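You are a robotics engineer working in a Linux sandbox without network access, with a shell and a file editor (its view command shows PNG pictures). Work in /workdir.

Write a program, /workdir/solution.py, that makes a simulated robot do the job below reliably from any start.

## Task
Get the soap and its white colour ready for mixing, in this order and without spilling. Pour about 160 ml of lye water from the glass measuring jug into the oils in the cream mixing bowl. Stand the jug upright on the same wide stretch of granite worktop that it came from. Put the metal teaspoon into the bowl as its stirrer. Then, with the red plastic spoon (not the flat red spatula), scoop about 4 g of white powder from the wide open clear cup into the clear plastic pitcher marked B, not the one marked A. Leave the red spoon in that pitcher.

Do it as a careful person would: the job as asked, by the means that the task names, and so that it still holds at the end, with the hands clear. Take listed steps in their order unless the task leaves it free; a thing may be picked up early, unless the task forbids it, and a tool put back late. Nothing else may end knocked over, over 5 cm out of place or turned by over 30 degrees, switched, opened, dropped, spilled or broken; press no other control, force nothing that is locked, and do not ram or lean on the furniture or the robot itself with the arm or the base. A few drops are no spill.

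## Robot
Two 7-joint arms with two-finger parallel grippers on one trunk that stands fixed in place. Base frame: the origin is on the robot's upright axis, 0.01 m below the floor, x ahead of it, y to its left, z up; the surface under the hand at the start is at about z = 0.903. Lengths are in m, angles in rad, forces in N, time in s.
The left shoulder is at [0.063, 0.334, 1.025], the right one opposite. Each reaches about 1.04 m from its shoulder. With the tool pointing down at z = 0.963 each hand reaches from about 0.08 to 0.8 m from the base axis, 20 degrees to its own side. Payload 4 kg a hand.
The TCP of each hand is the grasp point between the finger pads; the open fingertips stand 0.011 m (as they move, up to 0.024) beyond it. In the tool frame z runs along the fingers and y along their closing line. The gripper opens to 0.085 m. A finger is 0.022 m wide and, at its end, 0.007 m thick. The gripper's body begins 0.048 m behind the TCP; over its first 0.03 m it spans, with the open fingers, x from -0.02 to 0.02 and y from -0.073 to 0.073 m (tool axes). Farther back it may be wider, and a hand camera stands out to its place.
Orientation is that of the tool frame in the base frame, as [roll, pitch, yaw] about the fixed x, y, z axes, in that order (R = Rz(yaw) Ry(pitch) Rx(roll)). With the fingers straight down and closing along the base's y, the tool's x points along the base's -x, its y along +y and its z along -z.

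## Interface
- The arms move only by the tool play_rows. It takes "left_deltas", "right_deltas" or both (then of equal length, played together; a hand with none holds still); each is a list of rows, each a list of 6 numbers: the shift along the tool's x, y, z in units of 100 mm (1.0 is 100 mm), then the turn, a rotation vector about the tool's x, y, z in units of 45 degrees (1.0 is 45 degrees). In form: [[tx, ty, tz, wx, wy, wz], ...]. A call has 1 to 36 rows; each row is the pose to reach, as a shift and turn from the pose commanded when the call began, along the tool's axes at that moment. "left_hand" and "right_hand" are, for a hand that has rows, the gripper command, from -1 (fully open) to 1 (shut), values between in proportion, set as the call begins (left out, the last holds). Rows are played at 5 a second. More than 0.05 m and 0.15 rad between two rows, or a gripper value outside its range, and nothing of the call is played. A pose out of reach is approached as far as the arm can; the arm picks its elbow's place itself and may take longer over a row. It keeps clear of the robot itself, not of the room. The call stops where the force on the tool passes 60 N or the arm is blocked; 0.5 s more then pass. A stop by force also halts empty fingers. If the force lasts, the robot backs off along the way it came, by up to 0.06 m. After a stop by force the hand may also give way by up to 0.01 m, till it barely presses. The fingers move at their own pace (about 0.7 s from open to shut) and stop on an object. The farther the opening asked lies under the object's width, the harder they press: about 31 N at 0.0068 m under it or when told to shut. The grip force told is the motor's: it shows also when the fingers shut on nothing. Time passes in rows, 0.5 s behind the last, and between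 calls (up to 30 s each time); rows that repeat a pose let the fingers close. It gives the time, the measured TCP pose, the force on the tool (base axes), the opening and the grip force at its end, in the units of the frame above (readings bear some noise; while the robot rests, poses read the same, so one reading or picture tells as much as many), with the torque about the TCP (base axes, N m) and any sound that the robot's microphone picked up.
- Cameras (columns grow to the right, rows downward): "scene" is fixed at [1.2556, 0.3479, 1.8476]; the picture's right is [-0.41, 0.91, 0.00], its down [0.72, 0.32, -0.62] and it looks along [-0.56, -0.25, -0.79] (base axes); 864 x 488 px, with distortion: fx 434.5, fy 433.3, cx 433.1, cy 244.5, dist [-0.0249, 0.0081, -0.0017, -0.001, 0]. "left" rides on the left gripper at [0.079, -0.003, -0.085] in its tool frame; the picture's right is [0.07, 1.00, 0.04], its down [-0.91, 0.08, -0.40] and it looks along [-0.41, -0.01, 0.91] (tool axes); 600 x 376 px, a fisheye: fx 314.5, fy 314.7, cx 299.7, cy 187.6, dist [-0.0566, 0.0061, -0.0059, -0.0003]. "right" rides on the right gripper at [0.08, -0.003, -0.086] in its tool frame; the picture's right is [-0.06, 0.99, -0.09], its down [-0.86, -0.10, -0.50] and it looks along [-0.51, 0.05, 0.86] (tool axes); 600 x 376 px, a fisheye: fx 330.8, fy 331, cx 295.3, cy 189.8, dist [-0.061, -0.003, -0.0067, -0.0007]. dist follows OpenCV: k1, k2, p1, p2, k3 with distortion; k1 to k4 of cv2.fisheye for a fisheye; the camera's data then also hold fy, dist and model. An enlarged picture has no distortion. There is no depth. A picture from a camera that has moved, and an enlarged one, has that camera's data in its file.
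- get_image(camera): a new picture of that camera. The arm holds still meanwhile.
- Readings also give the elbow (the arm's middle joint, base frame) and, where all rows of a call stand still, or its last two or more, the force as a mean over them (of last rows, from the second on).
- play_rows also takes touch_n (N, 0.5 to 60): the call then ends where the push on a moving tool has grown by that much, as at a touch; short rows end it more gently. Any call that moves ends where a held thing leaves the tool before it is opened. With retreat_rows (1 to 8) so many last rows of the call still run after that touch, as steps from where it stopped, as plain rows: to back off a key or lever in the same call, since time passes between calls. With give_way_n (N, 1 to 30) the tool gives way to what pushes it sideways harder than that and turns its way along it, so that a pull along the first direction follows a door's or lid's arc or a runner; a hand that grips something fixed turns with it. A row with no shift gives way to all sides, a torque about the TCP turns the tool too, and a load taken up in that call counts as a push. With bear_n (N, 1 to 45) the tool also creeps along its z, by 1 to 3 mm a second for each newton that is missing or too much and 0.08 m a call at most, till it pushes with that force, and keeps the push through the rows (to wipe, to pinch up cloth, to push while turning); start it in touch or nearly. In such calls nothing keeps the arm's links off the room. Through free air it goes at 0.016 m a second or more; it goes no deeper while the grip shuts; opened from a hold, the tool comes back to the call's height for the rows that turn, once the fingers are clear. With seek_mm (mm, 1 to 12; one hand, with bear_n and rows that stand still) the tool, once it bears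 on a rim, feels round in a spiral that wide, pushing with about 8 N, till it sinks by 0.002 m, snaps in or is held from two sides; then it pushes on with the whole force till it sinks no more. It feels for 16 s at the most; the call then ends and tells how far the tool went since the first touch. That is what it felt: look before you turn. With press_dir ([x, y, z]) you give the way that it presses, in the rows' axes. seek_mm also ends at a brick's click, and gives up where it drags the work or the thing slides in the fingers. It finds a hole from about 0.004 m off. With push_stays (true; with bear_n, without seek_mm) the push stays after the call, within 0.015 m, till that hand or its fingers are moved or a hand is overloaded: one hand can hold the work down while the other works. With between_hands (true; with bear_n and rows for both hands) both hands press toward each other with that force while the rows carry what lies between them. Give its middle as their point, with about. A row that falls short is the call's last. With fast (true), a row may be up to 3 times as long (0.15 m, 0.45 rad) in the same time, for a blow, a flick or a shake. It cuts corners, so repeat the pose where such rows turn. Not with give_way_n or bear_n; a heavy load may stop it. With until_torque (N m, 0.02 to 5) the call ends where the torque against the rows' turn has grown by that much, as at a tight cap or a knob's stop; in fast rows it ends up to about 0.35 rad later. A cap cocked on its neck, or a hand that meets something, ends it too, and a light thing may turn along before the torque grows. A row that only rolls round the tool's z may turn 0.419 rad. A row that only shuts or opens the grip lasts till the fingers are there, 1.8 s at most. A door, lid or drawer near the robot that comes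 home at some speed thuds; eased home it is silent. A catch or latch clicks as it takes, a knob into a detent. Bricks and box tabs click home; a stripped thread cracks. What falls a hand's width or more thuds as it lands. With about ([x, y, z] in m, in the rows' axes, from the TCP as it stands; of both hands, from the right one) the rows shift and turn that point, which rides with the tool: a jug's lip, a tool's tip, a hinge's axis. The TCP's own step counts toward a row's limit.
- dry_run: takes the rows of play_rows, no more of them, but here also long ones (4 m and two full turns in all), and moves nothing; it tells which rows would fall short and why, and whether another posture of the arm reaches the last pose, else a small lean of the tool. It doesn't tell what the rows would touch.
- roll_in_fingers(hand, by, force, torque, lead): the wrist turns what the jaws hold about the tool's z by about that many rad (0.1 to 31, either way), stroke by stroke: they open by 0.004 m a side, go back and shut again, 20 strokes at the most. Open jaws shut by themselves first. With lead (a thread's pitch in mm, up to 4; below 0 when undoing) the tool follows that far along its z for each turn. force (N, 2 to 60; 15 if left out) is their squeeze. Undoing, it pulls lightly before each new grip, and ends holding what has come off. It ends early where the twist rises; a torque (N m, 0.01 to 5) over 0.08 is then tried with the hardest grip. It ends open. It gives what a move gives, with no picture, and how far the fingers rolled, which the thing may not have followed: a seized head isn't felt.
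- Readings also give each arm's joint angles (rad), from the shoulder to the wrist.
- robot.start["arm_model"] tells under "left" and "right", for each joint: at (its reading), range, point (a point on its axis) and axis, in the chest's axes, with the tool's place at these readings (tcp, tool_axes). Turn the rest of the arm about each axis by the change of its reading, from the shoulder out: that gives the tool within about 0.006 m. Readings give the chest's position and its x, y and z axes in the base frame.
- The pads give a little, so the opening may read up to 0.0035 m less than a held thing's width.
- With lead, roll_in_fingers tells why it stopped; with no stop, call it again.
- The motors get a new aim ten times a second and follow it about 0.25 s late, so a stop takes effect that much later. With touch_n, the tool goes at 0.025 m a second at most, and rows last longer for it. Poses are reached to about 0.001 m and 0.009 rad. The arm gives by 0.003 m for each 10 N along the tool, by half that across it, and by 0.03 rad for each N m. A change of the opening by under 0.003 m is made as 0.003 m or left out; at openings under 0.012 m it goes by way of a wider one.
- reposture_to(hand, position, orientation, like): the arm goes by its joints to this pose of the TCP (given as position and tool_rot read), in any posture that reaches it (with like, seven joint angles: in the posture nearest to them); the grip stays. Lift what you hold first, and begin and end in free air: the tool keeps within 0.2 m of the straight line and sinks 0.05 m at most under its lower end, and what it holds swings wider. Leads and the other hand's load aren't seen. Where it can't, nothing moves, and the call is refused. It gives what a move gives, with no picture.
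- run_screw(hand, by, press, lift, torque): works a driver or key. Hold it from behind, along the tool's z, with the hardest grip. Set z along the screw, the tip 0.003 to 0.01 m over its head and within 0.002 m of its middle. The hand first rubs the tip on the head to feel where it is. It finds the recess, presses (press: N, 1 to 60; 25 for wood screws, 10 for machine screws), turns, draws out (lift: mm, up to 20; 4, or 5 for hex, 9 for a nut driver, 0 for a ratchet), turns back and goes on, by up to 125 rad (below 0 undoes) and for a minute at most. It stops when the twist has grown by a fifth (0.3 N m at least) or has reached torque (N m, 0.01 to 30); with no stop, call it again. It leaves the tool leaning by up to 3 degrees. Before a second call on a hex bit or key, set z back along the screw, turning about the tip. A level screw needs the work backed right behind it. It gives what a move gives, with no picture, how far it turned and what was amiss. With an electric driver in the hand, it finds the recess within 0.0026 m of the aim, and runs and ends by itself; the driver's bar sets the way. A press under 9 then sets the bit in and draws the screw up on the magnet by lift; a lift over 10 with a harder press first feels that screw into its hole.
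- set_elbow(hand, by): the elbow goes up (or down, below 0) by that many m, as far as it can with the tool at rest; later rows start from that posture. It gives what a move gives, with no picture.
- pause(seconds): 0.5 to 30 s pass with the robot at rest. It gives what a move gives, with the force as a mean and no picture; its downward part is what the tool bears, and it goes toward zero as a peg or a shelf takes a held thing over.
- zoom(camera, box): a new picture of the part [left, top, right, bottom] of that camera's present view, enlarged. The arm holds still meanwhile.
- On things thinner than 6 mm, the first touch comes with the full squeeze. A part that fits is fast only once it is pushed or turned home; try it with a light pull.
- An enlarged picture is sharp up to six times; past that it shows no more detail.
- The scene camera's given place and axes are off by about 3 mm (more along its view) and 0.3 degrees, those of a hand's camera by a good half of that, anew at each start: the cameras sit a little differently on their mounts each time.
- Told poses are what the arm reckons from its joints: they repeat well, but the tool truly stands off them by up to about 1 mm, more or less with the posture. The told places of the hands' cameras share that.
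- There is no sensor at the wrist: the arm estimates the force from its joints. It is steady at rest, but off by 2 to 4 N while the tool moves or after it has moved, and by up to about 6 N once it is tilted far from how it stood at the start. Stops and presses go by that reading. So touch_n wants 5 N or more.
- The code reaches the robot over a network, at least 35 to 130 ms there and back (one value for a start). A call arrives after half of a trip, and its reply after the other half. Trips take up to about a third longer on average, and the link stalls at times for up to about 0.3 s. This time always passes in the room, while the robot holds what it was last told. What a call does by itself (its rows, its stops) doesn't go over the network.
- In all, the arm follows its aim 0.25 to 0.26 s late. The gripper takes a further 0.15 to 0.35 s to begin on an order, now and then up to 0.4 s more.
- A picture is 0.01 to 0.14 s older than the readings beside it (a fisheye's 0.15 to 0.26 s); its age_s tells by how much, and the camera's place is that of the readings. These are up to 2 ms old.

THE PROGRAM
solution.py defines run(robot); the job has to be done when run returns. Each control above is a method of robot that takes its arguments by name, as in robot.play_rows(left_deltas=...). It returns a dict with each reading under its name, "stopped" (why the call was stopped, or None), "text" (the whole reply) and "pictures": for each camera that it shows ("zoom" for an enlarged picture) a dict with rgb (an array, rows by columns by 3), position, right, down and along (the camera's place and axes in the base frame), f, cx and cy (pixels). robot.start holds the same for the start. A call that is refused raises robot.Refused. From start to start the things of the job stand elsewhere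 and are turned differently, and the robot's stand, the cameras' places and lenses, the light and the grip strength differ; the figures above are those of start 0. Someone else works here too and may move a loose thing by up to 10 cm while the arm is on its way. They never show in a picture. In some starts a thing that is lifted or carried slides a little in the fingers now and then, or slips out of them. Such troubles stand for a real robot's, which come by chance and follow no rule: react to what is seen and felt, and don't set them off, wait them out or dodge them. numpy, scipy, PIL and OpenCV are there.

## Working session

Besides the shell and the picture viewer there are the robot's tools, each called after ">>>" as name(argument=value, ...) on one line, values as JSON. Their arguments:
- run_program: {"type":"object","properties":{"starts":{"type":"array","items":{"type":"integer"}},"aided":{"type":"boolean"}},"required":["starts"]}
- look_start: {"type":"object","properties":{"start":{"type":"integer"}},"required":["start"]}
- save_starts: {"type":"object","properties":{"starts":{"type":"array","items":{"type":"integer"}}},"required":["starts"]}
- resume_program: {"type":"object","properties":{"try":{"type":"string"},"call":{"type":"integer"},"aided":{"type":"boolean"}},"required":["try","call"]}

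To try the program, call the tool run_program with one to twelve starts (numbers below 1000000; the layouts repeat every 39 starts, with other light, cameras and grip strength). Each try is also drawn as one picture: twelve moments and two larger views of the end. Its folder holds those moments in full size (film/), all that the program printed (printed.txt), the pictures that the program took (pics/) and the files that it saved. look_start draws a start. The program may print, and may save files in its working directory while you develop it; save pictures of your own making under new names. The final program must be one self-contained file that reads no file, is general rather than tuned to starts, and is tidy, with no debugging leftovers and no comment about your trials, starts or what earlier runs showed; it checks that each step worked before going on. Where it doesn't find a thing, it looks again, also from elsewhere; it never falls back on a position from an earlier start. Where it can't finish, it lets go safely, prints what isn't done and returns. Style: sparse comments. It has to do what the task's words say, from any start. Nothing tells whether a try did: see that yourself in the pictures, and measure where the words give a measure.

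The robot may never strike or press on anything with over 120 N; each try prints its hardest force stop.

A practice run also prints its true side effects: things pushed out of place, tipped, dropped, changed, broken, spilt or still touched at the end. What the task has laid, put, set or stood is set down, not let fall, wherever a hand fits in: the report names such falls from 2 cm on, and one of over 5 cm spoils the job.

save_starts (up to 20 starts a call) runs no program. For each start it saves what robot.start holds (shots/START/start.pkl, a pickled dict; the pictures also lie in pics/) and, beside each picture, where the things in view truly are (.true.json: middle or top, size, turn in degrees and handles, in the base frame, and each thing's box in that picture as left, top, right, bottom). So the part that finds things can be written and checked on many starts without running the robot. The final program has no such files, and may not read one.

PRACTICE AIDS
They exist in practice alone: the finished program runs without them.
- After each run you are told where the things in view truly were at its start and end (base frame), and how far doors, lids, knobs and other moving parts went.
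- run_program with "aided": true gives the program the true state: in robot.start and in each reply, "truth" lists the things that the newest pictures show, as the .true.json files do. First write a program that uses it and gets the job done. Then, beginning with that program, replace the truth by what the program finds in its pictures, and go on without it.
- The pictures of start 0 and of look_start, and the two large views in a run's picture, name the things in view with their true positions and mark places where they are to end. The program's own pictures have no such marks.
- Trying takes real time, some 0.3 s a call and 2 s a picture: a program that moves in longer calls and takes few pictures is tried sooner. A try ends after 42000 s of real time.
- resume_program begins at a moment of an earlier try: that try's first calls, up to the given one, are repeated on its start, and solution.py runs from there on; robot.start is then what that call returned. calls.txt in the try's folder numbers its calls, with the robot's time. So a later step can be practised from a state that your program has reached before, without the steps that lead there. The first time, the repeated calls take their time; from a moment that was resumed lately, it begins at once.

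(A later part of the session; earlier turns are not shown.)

>>> run_program(starts=[39,40,41,44,48,50,52,53,56,58,59,63], aided=true)

```text
start 39: the program ran to its end; ended at 31 s after 42 calls; force stops 0; side effects: none; picture: runs/014_start39/film.png
truly, at the start (base frame, m): glass measuring jug middle [0.349, -0.441, 0.955], turned 67.0 degrees; mixing bowl middle [0.566, -0.107, 0.963], turned 175.0 degrees; teaspoon middle [0.468, 0.085, 0.91], turned -15.0 degrees; plastic spoon middle [0.189, -0.402, 0.906], turned 87.0 degrees; clear powder cup middle [0.301, 0.07, 0.941], turned -117.0 degrees; plastic pitcher middle [0.639, 0.156, 0.971], turned -163.0 degrees
truly, at the end (base frame, m): glass measuring jug middle [0.349, -0.441, 0.955], turned 67.0 degrees; mixing bowl middle [0.566, -0.107, 0.963], turned 175.0 degrees; granite worktop top [0.596, -0.139, 0.903], turned 175.0 degrees; teaspoon middle [0.468, 0.085, 0.91], turned -15.0 degrees; plastic spoon middle [0.189, -0.402, 0.906], turned 87.0 degrees; clear powder cup middle [0.301, 0.07, 0.941], turned -117.0 degrees; plastic pitcher middle [0.639, 0.156, 0.971], turned -163.0 degrees
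real 44 s | ok

start 40: the program ran to its end; ended at 37 s after 42 calls; force stops 0; side effects: none; picture: runs/014_start40/film.png
truly, at the start (base frame, m): glass measuring jug middle [0.425, -0.229, 0.949], turned -30.0 degrees; mixing bowl middle [0.682, -0.112, 0.957], turned 132.0 degrees; teaspoon middle [0.646, 0.237, 0.903], turned -158.0 degrees; plastic spoon middle [0.374, 0.111, 0.899], turned -139.0 degrees; clear powder cup middle [0.526, 0.062, 0.935], turned -129.0 degrees; plastic pitcher middle [0.794, 0.043, 0.965], turned 136.0 degrees
truly, at the end (base frame, m): glass measuring jug middle [0.425, -0.229, 0.949], turned -30.0 degrees; mixing bowl middle [0.682, -0.112, 0.957], turned 132.0 degrees; granite worktop top [0.681, -0.155, 0.896], turned 132.0 degrees; teaspoon middle [0.646, 0.237, 0.903], turned -158.0 degrees; plastic spoon middle [0.374, 0.111, 0.899], turned -139.0 degrees; clear powder cup middle [0.526, 0.062, 0.935], turned -129.0 degrees; plastic pitcher middle [0.794, 0.043, 0.965], turned 136.0 degrees
real 53 s | ok

start 41: the program ran to its end; ended at 37 s after 47 calls; force stops 0; side effects: none; picture: runs/014_start41/film.png
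truly, at the start (base frame, m): glass measuring jug middle [0.456, -0.493, 0.945], turned -114.0 degrees; mixing bowl middle [0.577, -0.078, 0.953], turned -94.0 degrees; teaspoon middle [0.29, 0.168, 0.899], turned -64.0 degrees; plastic spoon middle [0.257, -0.152, 0.895], turned 100.0 degrees; clear powder cup middle [0.37, -0.184, 0.931], turned -96.0 degrees; plastic pitcher middle [0.553, 0.126, 0.961], turned 10.0 degrees
truly, at the end (base frame, m): glass measuring jug middle [0.456, -0.493, 0.945], turned -114.0 degrees; mixing bowl middle [0.577, -0.078, 0.953], turned -94.0 degrees; granite worktop top [0.618, -0.172, 0.892], turned 176.0 degrees; teaspoon middle [0.29, 0.168, 0.899], turned -64.0 degrees; plastic spoon middle [0.257, -0.152, 0.895], turned 100.0 degrees; clear powder cup middle [0.37, -0.184, 0.931], turned -96.0 degrees; plastic pitcher middle [0.553, 0.126, 0.961], turned 10.0 degrees
real 54 s | ok

start 44: the program ran to its end; ended at 42 s after 46 calls; force stops 0; side effects: none; picture: runs/014_start44/film.png
truly, at the start (base frame, m): glass measuring jug middle [0.51, -0.36, 0.943], turned -50.0 degrees; mixing bowl middle [0.606, -0.07, 0.951], turned 179.0 degrees; granite worktop top [0.638, -0.1, 0.891], turned 179.0 degrees; teaspoon middle [0.429, 0.296, 0.898], turned -121.0 degrees; plastic spoon middle [0.311, -0.339, 0.894], turned 55.0 degrees; clear powder cup middle [0.295, 0.11, 0.929], turned -89.0 degrees; plastic pitcher middle [0.631, 0.175, 0.959], turned 85.0 degrees
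truly, at the end (base frame, m): glass measuring jug middle [0.51, -0.36, 0.943], turned -50.0 degrees; mixing bowl middle [0.606, -0.07, 0.951], turned 179.0 degrees; granite worktop top [0.638, -0.1, 0.891], turned 179.0 degrees; teaspoon middle [0.429, 0.296, 0.898], turned -121.0 degrees; plastic spoon middle [0.311, -0.339, 0.894], turned 55.0 degrees; clear powder cup middle [0.295, 0.11, 0.929], turned -89.0 degrees; plastic pitcher middle [0.631, 0.175, 0.959], turned 85.0 degrees
real 57 s | ok

start 48: the program ran to its end; ended at 30 s after 39 calls; force stops 0; side effects: none; picture: runs/014_start48/film.png
truly, at the start (base frame, m): glass measuring jug middle [0.501, -0.227, 0.948], turned 27.0 degrees; mixing bowl middle [0.589, 0.02, 0.957], turned -174.0 degrees; teaspoon middle [0.349, 0.351, 0.903], turned -163.0 degrees; plastic spoon middle [0.349, -0.22, 0.899], turned 132.0 degrees; clear powder cup middle [0.352, 0.049, 0.935], turned -94.0 degrees; plastic pitcher middle [0.6, 0.26, 0.965], turned -166.0 degrees
truly, at the end (base frame, m): glass measuring jug middle [0.501, -0.227, 0.948], turned 27.0 degrees; mixing bowl middle [0.589, 0.02, 0.957], turned -174.0 degrees; granite worktop top [0.624, -0.005, 0.896], turned -174.0 degrees; teaspoon middle [0.349, 0.351, 0.903], turned -163.0 degrees; plastic spoon middle [0.349, -0.22, 0.899], turned 132.0 degrees; clear powder cup middle [0.352, 0.049, 0.935], turned -94.0 degrees; plastic pitcher middle [0.6, 0.26, 0.965], turned -166.0 degrees
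real 45 s | ok

start 50: the program ran to its end; ended at 31 s after 39 calls; force stops 0; side effects: none; picture: runs/014_start50/film.png
truly, at the start (base frame, m): glass measuring jug middle [0.357, -0.385, 0.949], turned -86.0 degrees; mixing bowl middle [0.631, -0.085, 0.957], turned 177.0 degrees; teaspoon middle [0.314, 0.075, 0.904], turned 78.0 degrees; plastic spoon middle [0.306, -0.121, 0.9], turned 4.0 degrees; clear powder cup middle [0.442, 0.157, 0.936], turned 4.0 degrees; plastic pitcher middle [0.621, 0.141, 0.966], turned 88.0 degrees; washing-up liquid pump middle [0.641, -0.355, 1.065], slid to -0.0 (shut 0.0, open 0.013); washing-up liquid bottle middle [0.643, -0.344, 0.967], turned -10.0 degrees
truly, at the end (base frame, m): glass measuring jug middle [0.357, -0.385, 0.949], turned -86.0 degrees; mixing bowl middle [0.631, -0.085, 0.957], turned 177.0 degrees; granite worktop top [0.662, -0.116, 0.898], turned 177.0 degrees; teaspoon middle [0.314, 0.075, 0.904], turned 78.0 degrees; plastic spoon middle [0.306, -0.121, 0.9], turned 4.0 degrees; clear powder cup middle [0.442, 0.157, 0.936], turned 4.0 degrees; plastic pitcher middle [0.621, 0.141, 0.966], turned 88.0 degrees; washing-up liquid pump middle [0.641, -0.355, 1.065], slid to -0.0 (shut 0.0, open 0.013)
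truly, parts that move: washing-up liquid pump slides from 0 (shut) to 13 (open) mm: -0 at the start, -0 to -0 on the way, -0 at the end
real 46 s | ok

start 52: the program ran to its end; ended at 37 s after 42 calls; force stops 0; side effects: none; picture: runs/014_start52/film.png
truly, at the start (base frame, m): glass measuring jug middle [0.561, -0.272, 0.971], turned -180.0 degrees; mixing bowl middle [0.618, -0.02, 0.979], turned -178.0 degrees; teaspoon middle [0.453, 0.196, 0.925], turned 69.0 degrees; plastic spoon middle [0.349, -0.014, 0.921], turned -6.0 degrees; clear powder cup middle [0.282, 0.089, 0.957], turned -151.0 degrees; plastic pitcher middle [0.684, 0.21, 0.988], turned 162.0 degrees; washing-up liquid pump middle [0.408, -0.405, 1.09], slid to -0.0 (shut 0.0, open 0.013); washing-up liquid bottle middle [0.413, -0.415, 0.989], turned -152.0 degrees
truly, at the end (base frame, m): glass measuring jug middle [0.561, -0.272, 0.971], turned -180.0 degrees; mixing bowl middle [0.618, -0.02, 0.979], turned -178.0 degrees; granite worktop top [0.652, -0.048, 0.918], turned -178.0 degrees; teaspoon middle [0.453, 0.196, 0.925], turned 69.0 degrees; plastic spoon middle [0.349, -0.014, 0.921], turned -6.0 degrees; clear powder cup middle [0.282, 0.089, 0.957], turned -151.0 degrees; plastic pitcher middle [0.684, 0.21, 0.988], turned 162.0 degrees; washing-up liquid pump middle [0.408, -0.405, 1.09], slid to -0.0 (shut 0.0, open 0.013); washing-up liquid bottle middle [0.413, -0.415, 0.989], turned -152.0 degrees
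truly, parts that move: washing-up liquid pump slides from 0 (shut) to 13 (open) mm: -0 at the start, -0 to -0 on the way, -0 at the end
real 53 s | ok

start 53: the program ran to its end; ended at 36 s after 44 calls; force stops 0; side effects: none; picture: runs/014_start53/film.png
truly, at the start (base frame, m): glass measuring jug middle [0.21, -0.131, 0.945], turned -101.0 degrees; mixing bowl middle [0.546, -0.053, 0.954], turned -180.0 degrees; granite worktop top [0.577, -0.082, 0.894], turned -180.0 degrees; teaspoon middle [0.243, 0.207, 0.901], turned 129.0 degrees; plastic spoon middle [0.228, -0.315, 0.896], turned 23.0 degrees; clear powder cup middle [0.359, 0.112, 0.932], turned -26.0 degrees; plastic pitcher middle [0.59, 0.167, 0.962], turned -48.0 degrees; blue mica pouch middle [0.512, -0.404, 0.993], turned 16.0 degrees; wooden soap mould middle [0.587, 0.355, 0.937], turned -175.0 degrees
truly, at the end (base frame, m): glass measuring jug middle [0.21, -0.131, 0.945], turned -101.0 degrees; mixing bowl middle [0.546, -0.053, 0.954], turned -180.0 degrees; granite worktop top [0.577, -0.082, 0.894], turned -180.0 degrees; teaspoon middle [0.243, 0.207, 0.901], turned 129.0 degrees; plastic spoon middle [0.228, -0.315, 0.896], turned 23.0 degrees; clear powder cup middle [0.359, 0.112, 0.932], turned -26.0 degrees; plastic pitcher middle [0.59, 0.167, 0.962], turned -48.0 degrees; blue mica pouch middle [0.512, -0.404, 0.993], turned 16.0 degrees
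truly, parts that move: washing-up liquid pump slides from 0 (shut) to 13 (open) mm: -0 at the start, -0 to -0 on the way, -0 at the end
real 54 s | ok

start 56: the program ran to its end; ended at 36 s after 44 calls; force stops 0; side effects: none; picture: runs/014_start56/film.png
truly, at the start (base frame, m): glass measuring jug middle [0.488, -0.294, 0.951], turned -60.0 degrees; mixing bowl middle [0.741, -0.034, 0.959], turned -177.0 degrees; teaspoon middle [0.363, 0.328, 0.904], turned 11.0 degrees; plastic spoon middle [0.418, -0.024, 0.901], turned 12.0 degrees; clear powder cup middle [0.442, 0.184, 0.937], turned 177.0 degrees; plastic pitcher middle [0.698, 0.162, 0.967], turned -175.0 degrees
truly, at the end (base frame, m): glass measuring jug middle [0.488, -0.294, 0.951], turned -60.0 degrees; mixing bowl middle [0.741, -0.034, 0.959], turned -177.0 degrees; granite worktop top [0.774, -0.062, 0.899], turned -177.0 degrees; teaspoon middle [0.363, 0.328, 0.904], turned 11.0 degrees; plastic spoon middle [0.418, -0.024, 0.901], turned 12.0 degrees; clear powder cup middle [0.442, 0.184, 0.937], turned 177.0 degrees; plastic pitcher middle [0.698, 0.162, 0.967], turned -175.0 degrees
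real 50 s | ok

start 58: the program ran to its end; ended at 35 s after 41 calls; force stops 0; side effects: none; picture: runs/014_start58/film.png
truly, at the start (base frame, m): glass measuring jug middle [0.298, -0.198, 0.964], turned -14.0 degrees; mixing bowl middle [0.604, 0.052, 0.972], turned -175.0 degrees; teaspoon middle [0.254, 0.319, 0.918], turned -41.0 degrees; plastic spoon middle [0.545, -0.18, 0.914], turned 99.0 degrees; clear powder cup middle [0.317, 0.195, 0.95], turned 74.0 degrees; plastic pitcher middle [0.527, 0.304, 0.981], turned 8.0 degrees
truly, at the end (base frame, m): glass measuring jug middle [0.298, -0.198, 0.964], turned -14.0 degrees; mixing bowl middle [0.604, 0.052, 0.972], turned -175.0 degrees; granite worktop top [0.639, 0.025, 0.911], turned -175.0 degrees; teaspoon middle [0.254, 0.319, 0.918], turned -41.0 degrees; plastic spoon middle [0.545, -0.18, 0.914], turned 99.0 degrees; clear powder cup middle [0.317, 0.195, 0.95], turned 74.0 degrees; plastic pitcher middle [0.527, 0.304, 0.981], turned 8.0 degrees
truly, parts that move: washing-up liquid pump slides from 0 (shut) to 13 (open) mm: -0 at the start, -0 to -0 on the way, -0 at the end
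real 52 s | ok

start 59: the program ran to its end; ended at 34 s after 42 calls; force stops 0; side effects: none; picture: runs/014_start59/film.png
truly, at the start (base frame, m): glass measuring jug middle [0.319, -0.287, 0.967], turned 162.0 degrees; mixing bowl middle [0.598, -0.075, 0.976], turned 177.0 degrees; granite worktop top [0.629, -0.107, 0.914], turned 177.0 degrees; teaspoon middle [0.396, 0.232, 0.921], turned -112.0 degrees; plastic spoon middle [0.414, -0.071, 0.917], turned 76.0 degrees; clear powder cup middle [0.252, 0.084, 0.953], turned 47.0 degrees; plastic pitcher middle [0.652, 0.16, 0.984], turned -72.0 degrees; kitchen roll middle [0.514, -0.384, 1.029], turned -7.0 degrees
truly, at the end (base frame, m): glass measuring jug middle [0.319, -0.287, 0.967], turned 162.0 degrees; mixing bowl middle [0.598, -0.075, 0.976], turned 177.0 degrees; granite worktop top [0.629, -0.107, 0.914], turned 177.0 degrees; teaspoon middle [0.396, 0.232, 0.921], turned -112.0 degrees; plastic spoon middle [0.414, -0.071, 0.917], turned 76.0 degrees; clear powder cup middle [0.252, 0.084, 0.953], turned 47.0 degrees; plastic pitcher middle [0.652, 0.16, 0.984], turned -72.0 degrees; kitchen roll middle [0.514, -0.384, 1.029], turned -7.0 degrees
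real 50 s | ok

start 63: the program ran to its end; ended at 37 s after 44 calls; force stops 0; side effects: none; picture: runs/014_start63/film.png
truly, at the start (base frame, m): glass measuring jug middle [0.352, -0.097, 0.943], turned 3.0 degrees; mixing bowl middle [0.627, -0.072, 0.951], turned 178.0 degrees; teaspoon middle [0.419, 0.325, 0.898], turned 4.0 degrees; plastic spoon middle [0.407, 0.004, 0.894], turned -165.0 degrees; clear powder cup middle [0.285, 0.262, 0.93], turned 34.0 degrees; plastic pitcher middle [0.679, 0.182, 0.96], turned -123.0 degrees
truly, at the end (base frame, m): glass measuring jug middle [0.352, -0.097, 0.943], turned 3.0 degrees; mixing bowl middle [0.627, -0.072, 0.951], turned 178.0 degrees; granite worktop top [0.658, -0.102, 0.891], turned 178.0 degrees; teaspoon middle [0.419, 0.325, 0.898], turned 4.0 degrees; plastic spoon middle [0.407, 0.004, 0.894], turned -165.0 degrees; clear powder cup middle [0.285, 0.262, 0.93], turned 34.0 degrees; plastic pitcher middle [0.679, 0.182, 0.96], turned -123.0 degrees
real 55 s | ok
```

```bash
cd /workdir; head -qn1 runs/014*/times.txt | cut -c12-19 | tr '\n' ' '
```

```text
05:14:56 05:11:51 05:14:16 05:11:05 05:14:10 05:14:10 05:13:22 05:12:41 05:11:50 05:13:21 05:12:37 05:11:06 
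```

```bash
cd /workdir && ls && ls src exp dev runs && cat build.py
```

```text
build.py
dev
exp
pics
runs
shots
solution.py
src
start0
tools_list.py
v
dev:
common.py
feas.py
lib.py
logger.py

exp:
e1.py
e2.py
e3.py
e4.py
e5.py
util.py

runs:
003_start0
004_start0
005_start27
006_start27
007_start15
008_start15
009_start27
010_start27
011_start27
012_start15
012_start27
013_start16
013_start7
014_start39
014_start40
014_start41
014_start44
014_start48
014_start50
014_start52
014_start53
014_start56
014_start58
014_start59
014_start63

src:
00_base.py
05_view.py
08_world.py
10_arm.py
import sys,glob
s=''.join(open(f).read() for f in sorted(glob.glob('/workdir/src/*.py')))
open('/workdir/dev/lib.py','w').write(s)
for f in sys.argv[1:]: s+='\n'+open(f).read()
if sys.argv[1:]: s+=open('/workdir/dev/logger.py').read()
open('/workdir/solution.py','w').write(s.rstrip()+'\n')
```

```bash
cd /workdir && cat src/00_base.py src/05_view.py src/08_world.py src/10_arm.py
```

```text
"""Soap making: pour lye into the oils, add the stirrer, spoon white powder into pitcher B."""
import cv2
import numpy as np
from scipy import ndimage, optimize
from scipy.spatial.transform import Rotation

X, Y, Z = np.eye(3)
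rad = np.radians


class Trouble(Exception):
    """A step that did not work."""


# ---------------------------------------------------------------- geometry

def unit(v):
    v = np.asarray(v, float)
    return v / (np.linalg.norm(v, axis=-1, keepdims=True) + 1e-12)


def heading(yaw):
    return np.array([np.cos(yaw), np.sin(yaw), 0.0])


def wrap(angle):
    return (angle + np.pi) % (2 * np.pi) - np.pi


def frame(axes, origin):
    pose = np.eye(4)
    pose[:3, :3], pose[:3, 3] = axes, origin
    return pose


def shift(offset):
    return frame(np.eye(3), offset)


def turn(rotvec, about=(0.0, 0.0, 0.0)):
    axes = Rotation.from_rotvec(rotvec).as_matrix()
    return frame(axes, about - axes @ about)


def placed(origin, yaw=0.0, pitch=0.0, roll=0.0):
    """A pose whose x axis heads along yaw and dips by pitch."""
    return frame(Rotation.from_euler("xyz", [roll, pitch, yaw]).as_matrix(), origin)


def inverse(pose):
    return frame(pose[:3, :3].T, -pose[:3, :3].T @ pose[:3, 3])


def apply(pose, points):
    return np.asarray(points, float) @ pose[:3, :3].T + pose[:3, 3]


def yaw_of(pose):
    return np.arctan2(-pose[0, 1], pose[1, 1])


def difference(a, b):
    """Shift and rotation vector from pose a to pose b, in a's axes."""
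    step = inverse(a) @ b
    return step[:3, 3], Rotation.from_matrix(step[:3, :3]).as_rotvec()


def distance(a, b):
    return tuple(np.linalg.norm(part) for part in difference(a, b))


def between(a, b, share):
    offset, rotvec = difference(a, b)
    return a @ shift(offset * share) @ turn(rotvec * share)


def resample(poses, step=0.04, swing=0.13, count=None, ease=False):
    """Evenly spaced poses along a chain of poses, without the first."""
    spans = [distance(a, b) for a, b in zip(poses, poses[1:])]
    marks = np.cumsum([0.0] + [max(d / step, w / swing, 1e-6) for d, w in spans])
    count = count or int(np.ceil(marks[-1]))
    pace = np.ones(count)
    if ease:
        pace = np.convolve(pace, np.ones(4))
    at = np.interp(np.cumsum(pace) / pace.sum() * marks[-1], marks, np.arange(len(poses)))
    index = np.minimum(at.astype(int), len(poses) - 2)
    return [between(poses[i], poses[i + 1], s - i) for i, s in zip(index, at)]


# ---------------------------------------------------------------- pictures

class View:
    """A picture with its camera."""

    def __init__(self, picture):
        self.rgb = picture["rgb"]
        self.size = np.array(self.rgb.shape[1::-1])
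        axes = np.array([picture["right"], picture["down"], picture["along"]], float).T
        self.pose = frame(Rotation.from_matrix(axes).as_matrix(), picture["position"])
        self.focal = np.array([picture["f"], picture.get("fy") or picture["f"]])
        self.middle = np.array([picture["cx"], picture["cy"]])
        self.dist = picture.get("dist")
        self.fisheye = picture.get("model") == "fisheye"

    @property
    def eye(self):
        return self.pose[:3, 3]

    def project(self, points):
        x, y, z = np.moveaxis((np.asarray(points, float) - self.eye) @ self.pose[:3, :3], -1, 0)
        k = self.dist
        if self.fisheye:
            r = np.hypot(x, y) + 1e-12
            angle = np.minimum(np.arctan2(r, z), 1.3)
            s = angle ** 2
            scale = angle * (1 + s * (k[0] + s * (k[1] + s * (k[2] + s * k[3])))) / r
            scale = np.where(angle > 1.15, 10 / r, scale)
            x, y = x * scale, y * scale
        else:
            x, y = x / np.maximum(z, 1e-4), y / np.maximum(z, 1e-4)
            if k is not None:
                s = np.minimum(x * x + y * y, 2.5)
                scale = 1 + s * (k[0] + s * (k[1] + s * k[4]))
                x, y = (x * scale + 2 * k[2] * x * y + k[3] * (s + 2 * x * x),
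                        y * scale + k[2] * (s + 2 * y * y) + 2 * k[3] * x * y)
        return np.stack([x, y], axis=-1) * self.focal + self.middle


class World:
    def __init__(self, top):
        self.top = top

    def clearance(self, centres, radii, skip=()):
        over = centres[..., 2] - self.top - 0.26
        return np.maximum(over, 0.1 - centres[..., 0]) - radii


# ---------------------------------------------------------------- arms

class Chain:
    """Kinematics of one arm; every method takes a batch of postures or poses."""

    def __init__(self, model, chest):
        self.low, self.high = np.array(model["range"]).T
        back, points, axes = chest, [], []
        for point, axis, angle in zip(model["point"], model["axis"], model["at"]):
            points.append(apply(back, point))
            axes.append(back[:3, :3] @ unit(axis))
            back = back @ turn(-angle * unit(axis), np.array(point))
        self.points, self.axes = np.array(points), np.array(axes)
        tool_axes = Rotation.from_matrix(np.array(model["tool_axes"]).T).as_matrix()
        self.tool = back @ frame(tool_axes, model["tcp"])
        self.shoulder = self.points[1]
        self.skews = np.array([np.cross(np.eye(3), axis) for axis in self.axes])

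    def forward(self, q):
        """Tool poses, joint points and joint axes."""
        pose = np.tile(np.eye(4), (len(q), 1, 1))
        points, axes = np.empty((2, len(q), 7, 3))
        sin, cos = np.sin(q)[..., None, None], np.cos(q)[..., None, None]
        step = pose.copy()
        for j, (point, axis, skew) in enumerate(zip(self.points, self.axes, self.skews)):
            points[:, j] = pose[:, :3, :3] @ point + pose[:, :3, 3]
            axes[:, j] = pose[:, :3, :3] @ axis
            step[:, :3, :3] = np.eye(3) + sin[:, j] * skew + (1 - cos[:, j]) * (skew @ skew)
            step[:, :3, 3] = point - step[:, :3, :3] @ point
            pose = pose @ step
        return pose @ self.tool, points, axes

    def solve(self, q, goals, rounds=3):
        """The postures nearest to q that reach the goals, and by how much they miss."""
        for i in range(rounds + 1):
            poses, points, axes = self.forward(q)
            twist = Rotation.from_matrix(goals[:, :3, :3] @ poses[:, :3, :3].transpose(0, 2, 1)).as_rotvec()
            error = np.hstack([goals[:, :3, 3] - poses[:, :3, 3], 0.3 * twist])
            if i == rounds:
                return q, np.linalg.norm(error, axis=1)
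            jac = np.concatenate([np.cross(axes, poses[:, None, :3, 3] - points), 0.3 * axes], axis=2)
            step = jac @ np.linalg.solve(jac.transpose(0, 2, 1) @ jac + 2e-4 * np.eye(6), error[..., None])
            q = q + np.clip(step[..., 0], -0.4, 0.4)

    def postures(self, goals, swivel, flip):
        """Postures for the goals with the elbow swung out of the upright plane by swivel."""
        upper, fore = np.diff(self.points[[1, 3, 5], 2])
        reach = goals[:, :3, 3] - goals[:, :3, 2] * (self.tool[2, 3] - self.points[5, 2]) - self.shoulder
        length = np.clip(np.linalg.norm(reach, axis=1), upper - fore + 1e-3, upper + fore - 1e-4)
        along = unit(reach)
        up = unit(Z - along * along[:, 2:])
        up = up * np.cos(swivel)[:, None] + np.cross(along, up) * np.sin(swivel)[:, None]
        lift = np.arccos((upper ** 2 + length ** 2 - fore ** 2) / (2 * upper * length))[:, None]
        bend = np.arccos((length ** 2 - upper ** 2 - fore ** 2) / (2 * upper * fore))
        link, hinge = along * np.cos(lift) + up * np.sin(lift), np.cross(up, along)
        base = np.stack([np.cross(hinge, link), hinge, link], axis=2)

        def angles(m, sign):
            return np.stack([np.arctan2(sign * m[:, 1, 2], sign * m[:, 0, 2]),
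                             sign * np.arccos(np.clip(m[:, 2, 2], -1, 1)),
                             np.arctan2(sign * m[:, 2, 1], -sign * m[:, 2, 0])], axis=1)

        elbow = base @ Rotation.from_rotvec(bend[:, None] * Y).as_matrix()
        wrist = elbow.transpose(0, 2, 1) @ goals[:, :3, :3] @ self.tool[:3, :3].T
        q = np.column_stack([angles(base, np.where(base[:, 2, 0] > 0, -1, 1)), bend, angles(wrist, flip)])
        return self.solve(q * np.sign(self.axes.sum(axis=1)), goals)

    def slack(self, q):
        """How far the postures keep from joint ends and from the stretched arm."""
        room = np.minimum(q - self.low, self.high - q)
        room[..., 3] = np.minimum(room[..., 3], q[..., 3] - 0.25)
        return room.min(axis=-1)


def hand_balls(opening):
    """Balls (x, y, z, radius in the tool frame) that cover the wrist, the gripper and its camera."""
    balls = [(0, 0, z, 0.047) for z in (-0.31, -0.25, -0.19, -0.135)]
    balls += [(0, 0, -0.088, 0.04), (0.08, 0, -0.097, 0.032), (-0.05, 0, -0.1, 0.03)]
    for side in (-1, 1):
        balls += [(0.056, side * 0.025, -0.17, 0.03), (0, side * 0.045, -0.068, 0.026),
                  (0, side * (opening / 2 + 0.015), -0.028, 0.02), (0, side * (opening / 2 + 0.003), 0.007, 0.014)]
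    return np.array(balls)


def gaps(centres, radii, others, other_radii):
    """Smallest gap between two sets of balls, for each of a batch."""
    squares = ((centres ** 2).sum(-1)[..., None] + (others ** 2).sum(-1)[..., None, :]
               - 2 * centres @ np.swapaxes(others, -1, -2))
    return (np.sqrt(np.maximum(squares, 0)) - radii[:, None] - other_radii).min(axis=(-1, -2))


class Arm:
    """One arm with its gripper and camera."""

    def __init__(self, link, side, world=None):
        self.link, self.side, self.world = link, side, world
        start = link.state
        chest = frame(np.array(start["chest axes"]).T, start["chest position"])
        self.chain = Chain(start["arm_model"][side], chest)
        self.camera = inverse(self.pose) @ View(start["pictures"][side]).pose
        self.mirror = np.array([1, np.sign(self.chain.shoulder[1]), 1])
        self.other = None
        self.load = np.zeros((0, 4))
        self.random = np.random.default_rng(0)
        mast = [(0, 0, z, 0.04) for z in np.arange(0.9, 1.75, 0.05)]
        feet = [(*self.chain.shoulder * [1, y, 1] - z * Z, 0.06) for y in (-1, 1) for z in (0, 0.06, 0.12)]
        self.trunk = np.array(mast + feet)

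    @property
    def pose(self):
        roll, pitch, yaw = self.link.state[self.side + "_tool_rot"]
        return placed(self.link.state[self.side + "_position"], yaw, pitch, roll)

    @property
    def joints(self):
        return np.array(self.link.state[self.side + "_joint angles"])

    @property
    def opening(self):
        return self.link.state[self.side + "_opening"]

    @property
    def force(self):
        return np.array(self.link.state[self.side + "_ft_force"])

    def rows(self, poses):
        here = self.pose
        steps = [difference(here, pose) for pose in poses]
        return {self.side + "_deltas": [np.r_[d * 10, w / rad(45)].tolist() for d, w in steps]}

    def follow(self, poses, step=0.03, swing=0.11, ease=False, **options):
        """Moves through the poses; gives the reason if it was stopped."""
        path = resample([self.pose] + list(poses), step, swing, ease=ease)
        for part in np.array_split(np.arange(len(path)), -(-len(path) // 36)):
            stopped = self.link.call("play_rows", **self.rows([path[i] for i in part]), **options)["stopped"]
            if stopped:
                return stopped
        return None

    def grip(self, opening):
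        command = float(np.clip(1 - 2 * opening / 0.085, -1, 1))
        self.link.call("play_rows", **{self.side + "_deltas": [[0.0] * 6] * 6, self.side + "_hand": command})

    def assume(self, q, pose=None):
        """Goes to a posture by the joints."""
        if pose is None:
            pose = self.chain.forward(q[None])[0][0]
        orientation = Rotation.from_matrix(pose[:3, :3]).as_euler("xyz")
        return self.link.call("reposture_to", hand=self.side, position=pose[:3, 3].tolist(),
                              orientation=orientation.tolist(), like=q.tolist())["stopped"]

    def balls(self, q, opening=None, load=None):
        """Centres and radii of balls that cover the arm: five on the upper arm, four on the forearm, then the rest."""
        poses, points, _ = self.chain.forward(q)
        hand = np.vstack([hand_balls(self.opening if opening is None else opening),
                          self.load if load is None else load])
        upper, fore = np.linspace(0.2, 1, 5)[:, None], np.linspace(0.2, 0.8, 4)[:, None]
        centres = np.concatenate([points[:, 1:2] * (1 - upper) + points[:, 3:4] * upper,
                                  points[:, 3:4] * (1 - fore) + points[:, 5:6] * fore,
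                                  hand[:, :3] @ poses[:, :3, :3].transpose(0, 2, 1) + poses[:, None, :3, 3]], axis=1)
        return centres, np.r_[[0.058] * 5, [0.052] * 4, hand[:, 3]]

    def room(self, q, opening=None, load=None, skip=(), alone=False):
        """Clearance of the postures from the things around and from the robot itself."""
        centres, radii = self.balls(q, opening, load)
        room = self.world.clearance(centres[:, 3:], radii[3:], skip).min(axis=1)
        own = np.minimum(gaps(centres[:, 3:], radii[3:], self.trunk[:, :3], self.trunk[:, 3]),
                         gaps(centres[:, 11:], radii[11:], centres[:, :4], radii[:4]))
        if not alone:
            own = np.minimum(own, gaps(centres, radii, *self.other.balls(self.other.joints[None])) - 0.01)
        return np.minimum(room, own - 0.01)

    def rate(self, routes, steps=24, here=False, **body):
        """For each chain of tool poses: its merit (below 0 if it can't be done) and the posture to begin it in."""
        paths = np.array([[route[0]] + (resample(route, count=steps) if len(route) > 1 else []) for route in routes])
        if here:
            index, swivel = np.arange(len(paths)), np.zeros(len(paths))
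            first = np.tile(self.joints, (len(paths), 1))
        else:
            index, swivel, flip = np.reshape(np.meshgrid(range(len(paths)), [-0.6, 0, 0.6], [1, -1]), (3, -1))
            index = index.astype(int)
            first = self.chain.postures(paths[index, 0], swivel, flip)[0]
        q, live = first.copy(), np.arange(len(first))
        slack, room = np.full(len(q), 0.4), np.full(len(q), 0.04)
        for goals in paths.transpose(1, 0, 2, 3):
            if len(live):
                q[live], miss = self.chain.solve(q[live], goals[index[live]])
                slack[live] = np.minimum(slack[live], np.where(miss < 0.003, self.chain.slack(q[live]), -1))
                live = live[slack[live] > 0.03]
            if len(live):
                room[live] = np.minimum(room[live], self.room(q[live], **body))
                live = live[room[live] > 0]
        score = np.sqrt(slack[live] / 0.4) * np.sqrt(room[live] / 0.04) * (1 - 0.25 * np.abs(swivel[live]))
        score *= 1 - 0.015 * np.abs(first[live] - self.joints).sum(axis=1)
        merit, postures = np.full(len(paths), -1.0), np.zeros((len(paths), 7))
        for k in np.argsort(score):
            merit[index[live[k]]], postures[index[live[k]]] = score[k], first[live[k]]
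        return merit, postures

    def way_to(self, goal):
        """Postures that lead to the goal through free space (two random trees that grow together)."""
        start = self.joints
        ends = np.minimum(self.room(np.array([start, goal])) - 0.004, 0.03)

        def free_until(a, b):
            line = np.linspace(a, b, int(np.abs(b - a).max() / 0.04) + 2)
            need = np.minimum(ends[0] + 0.1 * np.abs(line - start).max(axis=1),
                              ends[1] + 0.1 * np.abs(line - goal).max(axis=1))
            blocked = np.flatnonzero(self.room(line) < np.minimum(need, 0.03))
            return (line[max(blocked[0] - 2, 0)], False) if len(blocked) else (b, True)

        def grow(tree, target):
            branch = min(tree, key=lambda path: np.abs(path[-1] - target).sum())
            reached, done = free_until(branch[-1], target)
            tree.append(branch + [reached])
            return done

        trees = [[start]], [[goal]]
        for i in range(600):
            if i:
                middle = start + (goal - start) * self.random.choice([0, 0.5, 1])
                target = middle + self.random.normal(0, min(0.3 + 0.01 * i, 1.0), 7)
                grow(trees[i % 2], np.clip(target, self.chain.low + 0.25, self.chain.high - 0.1))
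            if grow(trees[1 - i % 2], trees[i % 2][-1][-1]):
                path = trees[0][-1] + trees[1][-1][-2::-1]
                way, k = [start], 0
                while k < len(path) - 1:
                    k = next(j for j in range(len(path) - 1, k, -1) if j == k + 1 or free_until(path[k], path[j])[1])
                    way.append(path[k])
                return way
        raise Trouble(f"the {self.side} arm finds no free way")

    def travel(self, goal, pose=None):
        """Takes the arm to a posture, in short legs so that it keeps to the planned way."""
        way = self.way_to(goal)
        legs = [q for a, b in zip(way, way[1:])
                for q in np.linspace(a, b, int(np.max(np.abs(b - a) / [0.8, 0.8, 0.8, 0.8, 1, 1, 2])) + 2)[1:]]
        for q in legs:
            try:
                stopped = self.assume(q, pose if q is legs[-1] else None)
            except self.link.robot.Refused as refusal:
                stopped = refusal
            if stopped:
                raise Trouble(f"the {self.side} arm did not get through: {stopped}")


class Link:
    """The robot, with its newest readings."""

    def __init__(self, robot):
        self.robot = robot
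        self.state = dict(robot.start)

    def call(self, name, **arguments):
        reply = getattr(self.robot, name)(**arguments)
        self.state.update(reply)
        return reply

    def picture(self, camera):
        return View(self.call("get_image", camera=camera)["pictures"][camera])

    def zoom(self, camera, box):
        return View(self.call("zoom", camera=camera, box=[int(edge) for edge in box])["pictures"]["zoom"])
```

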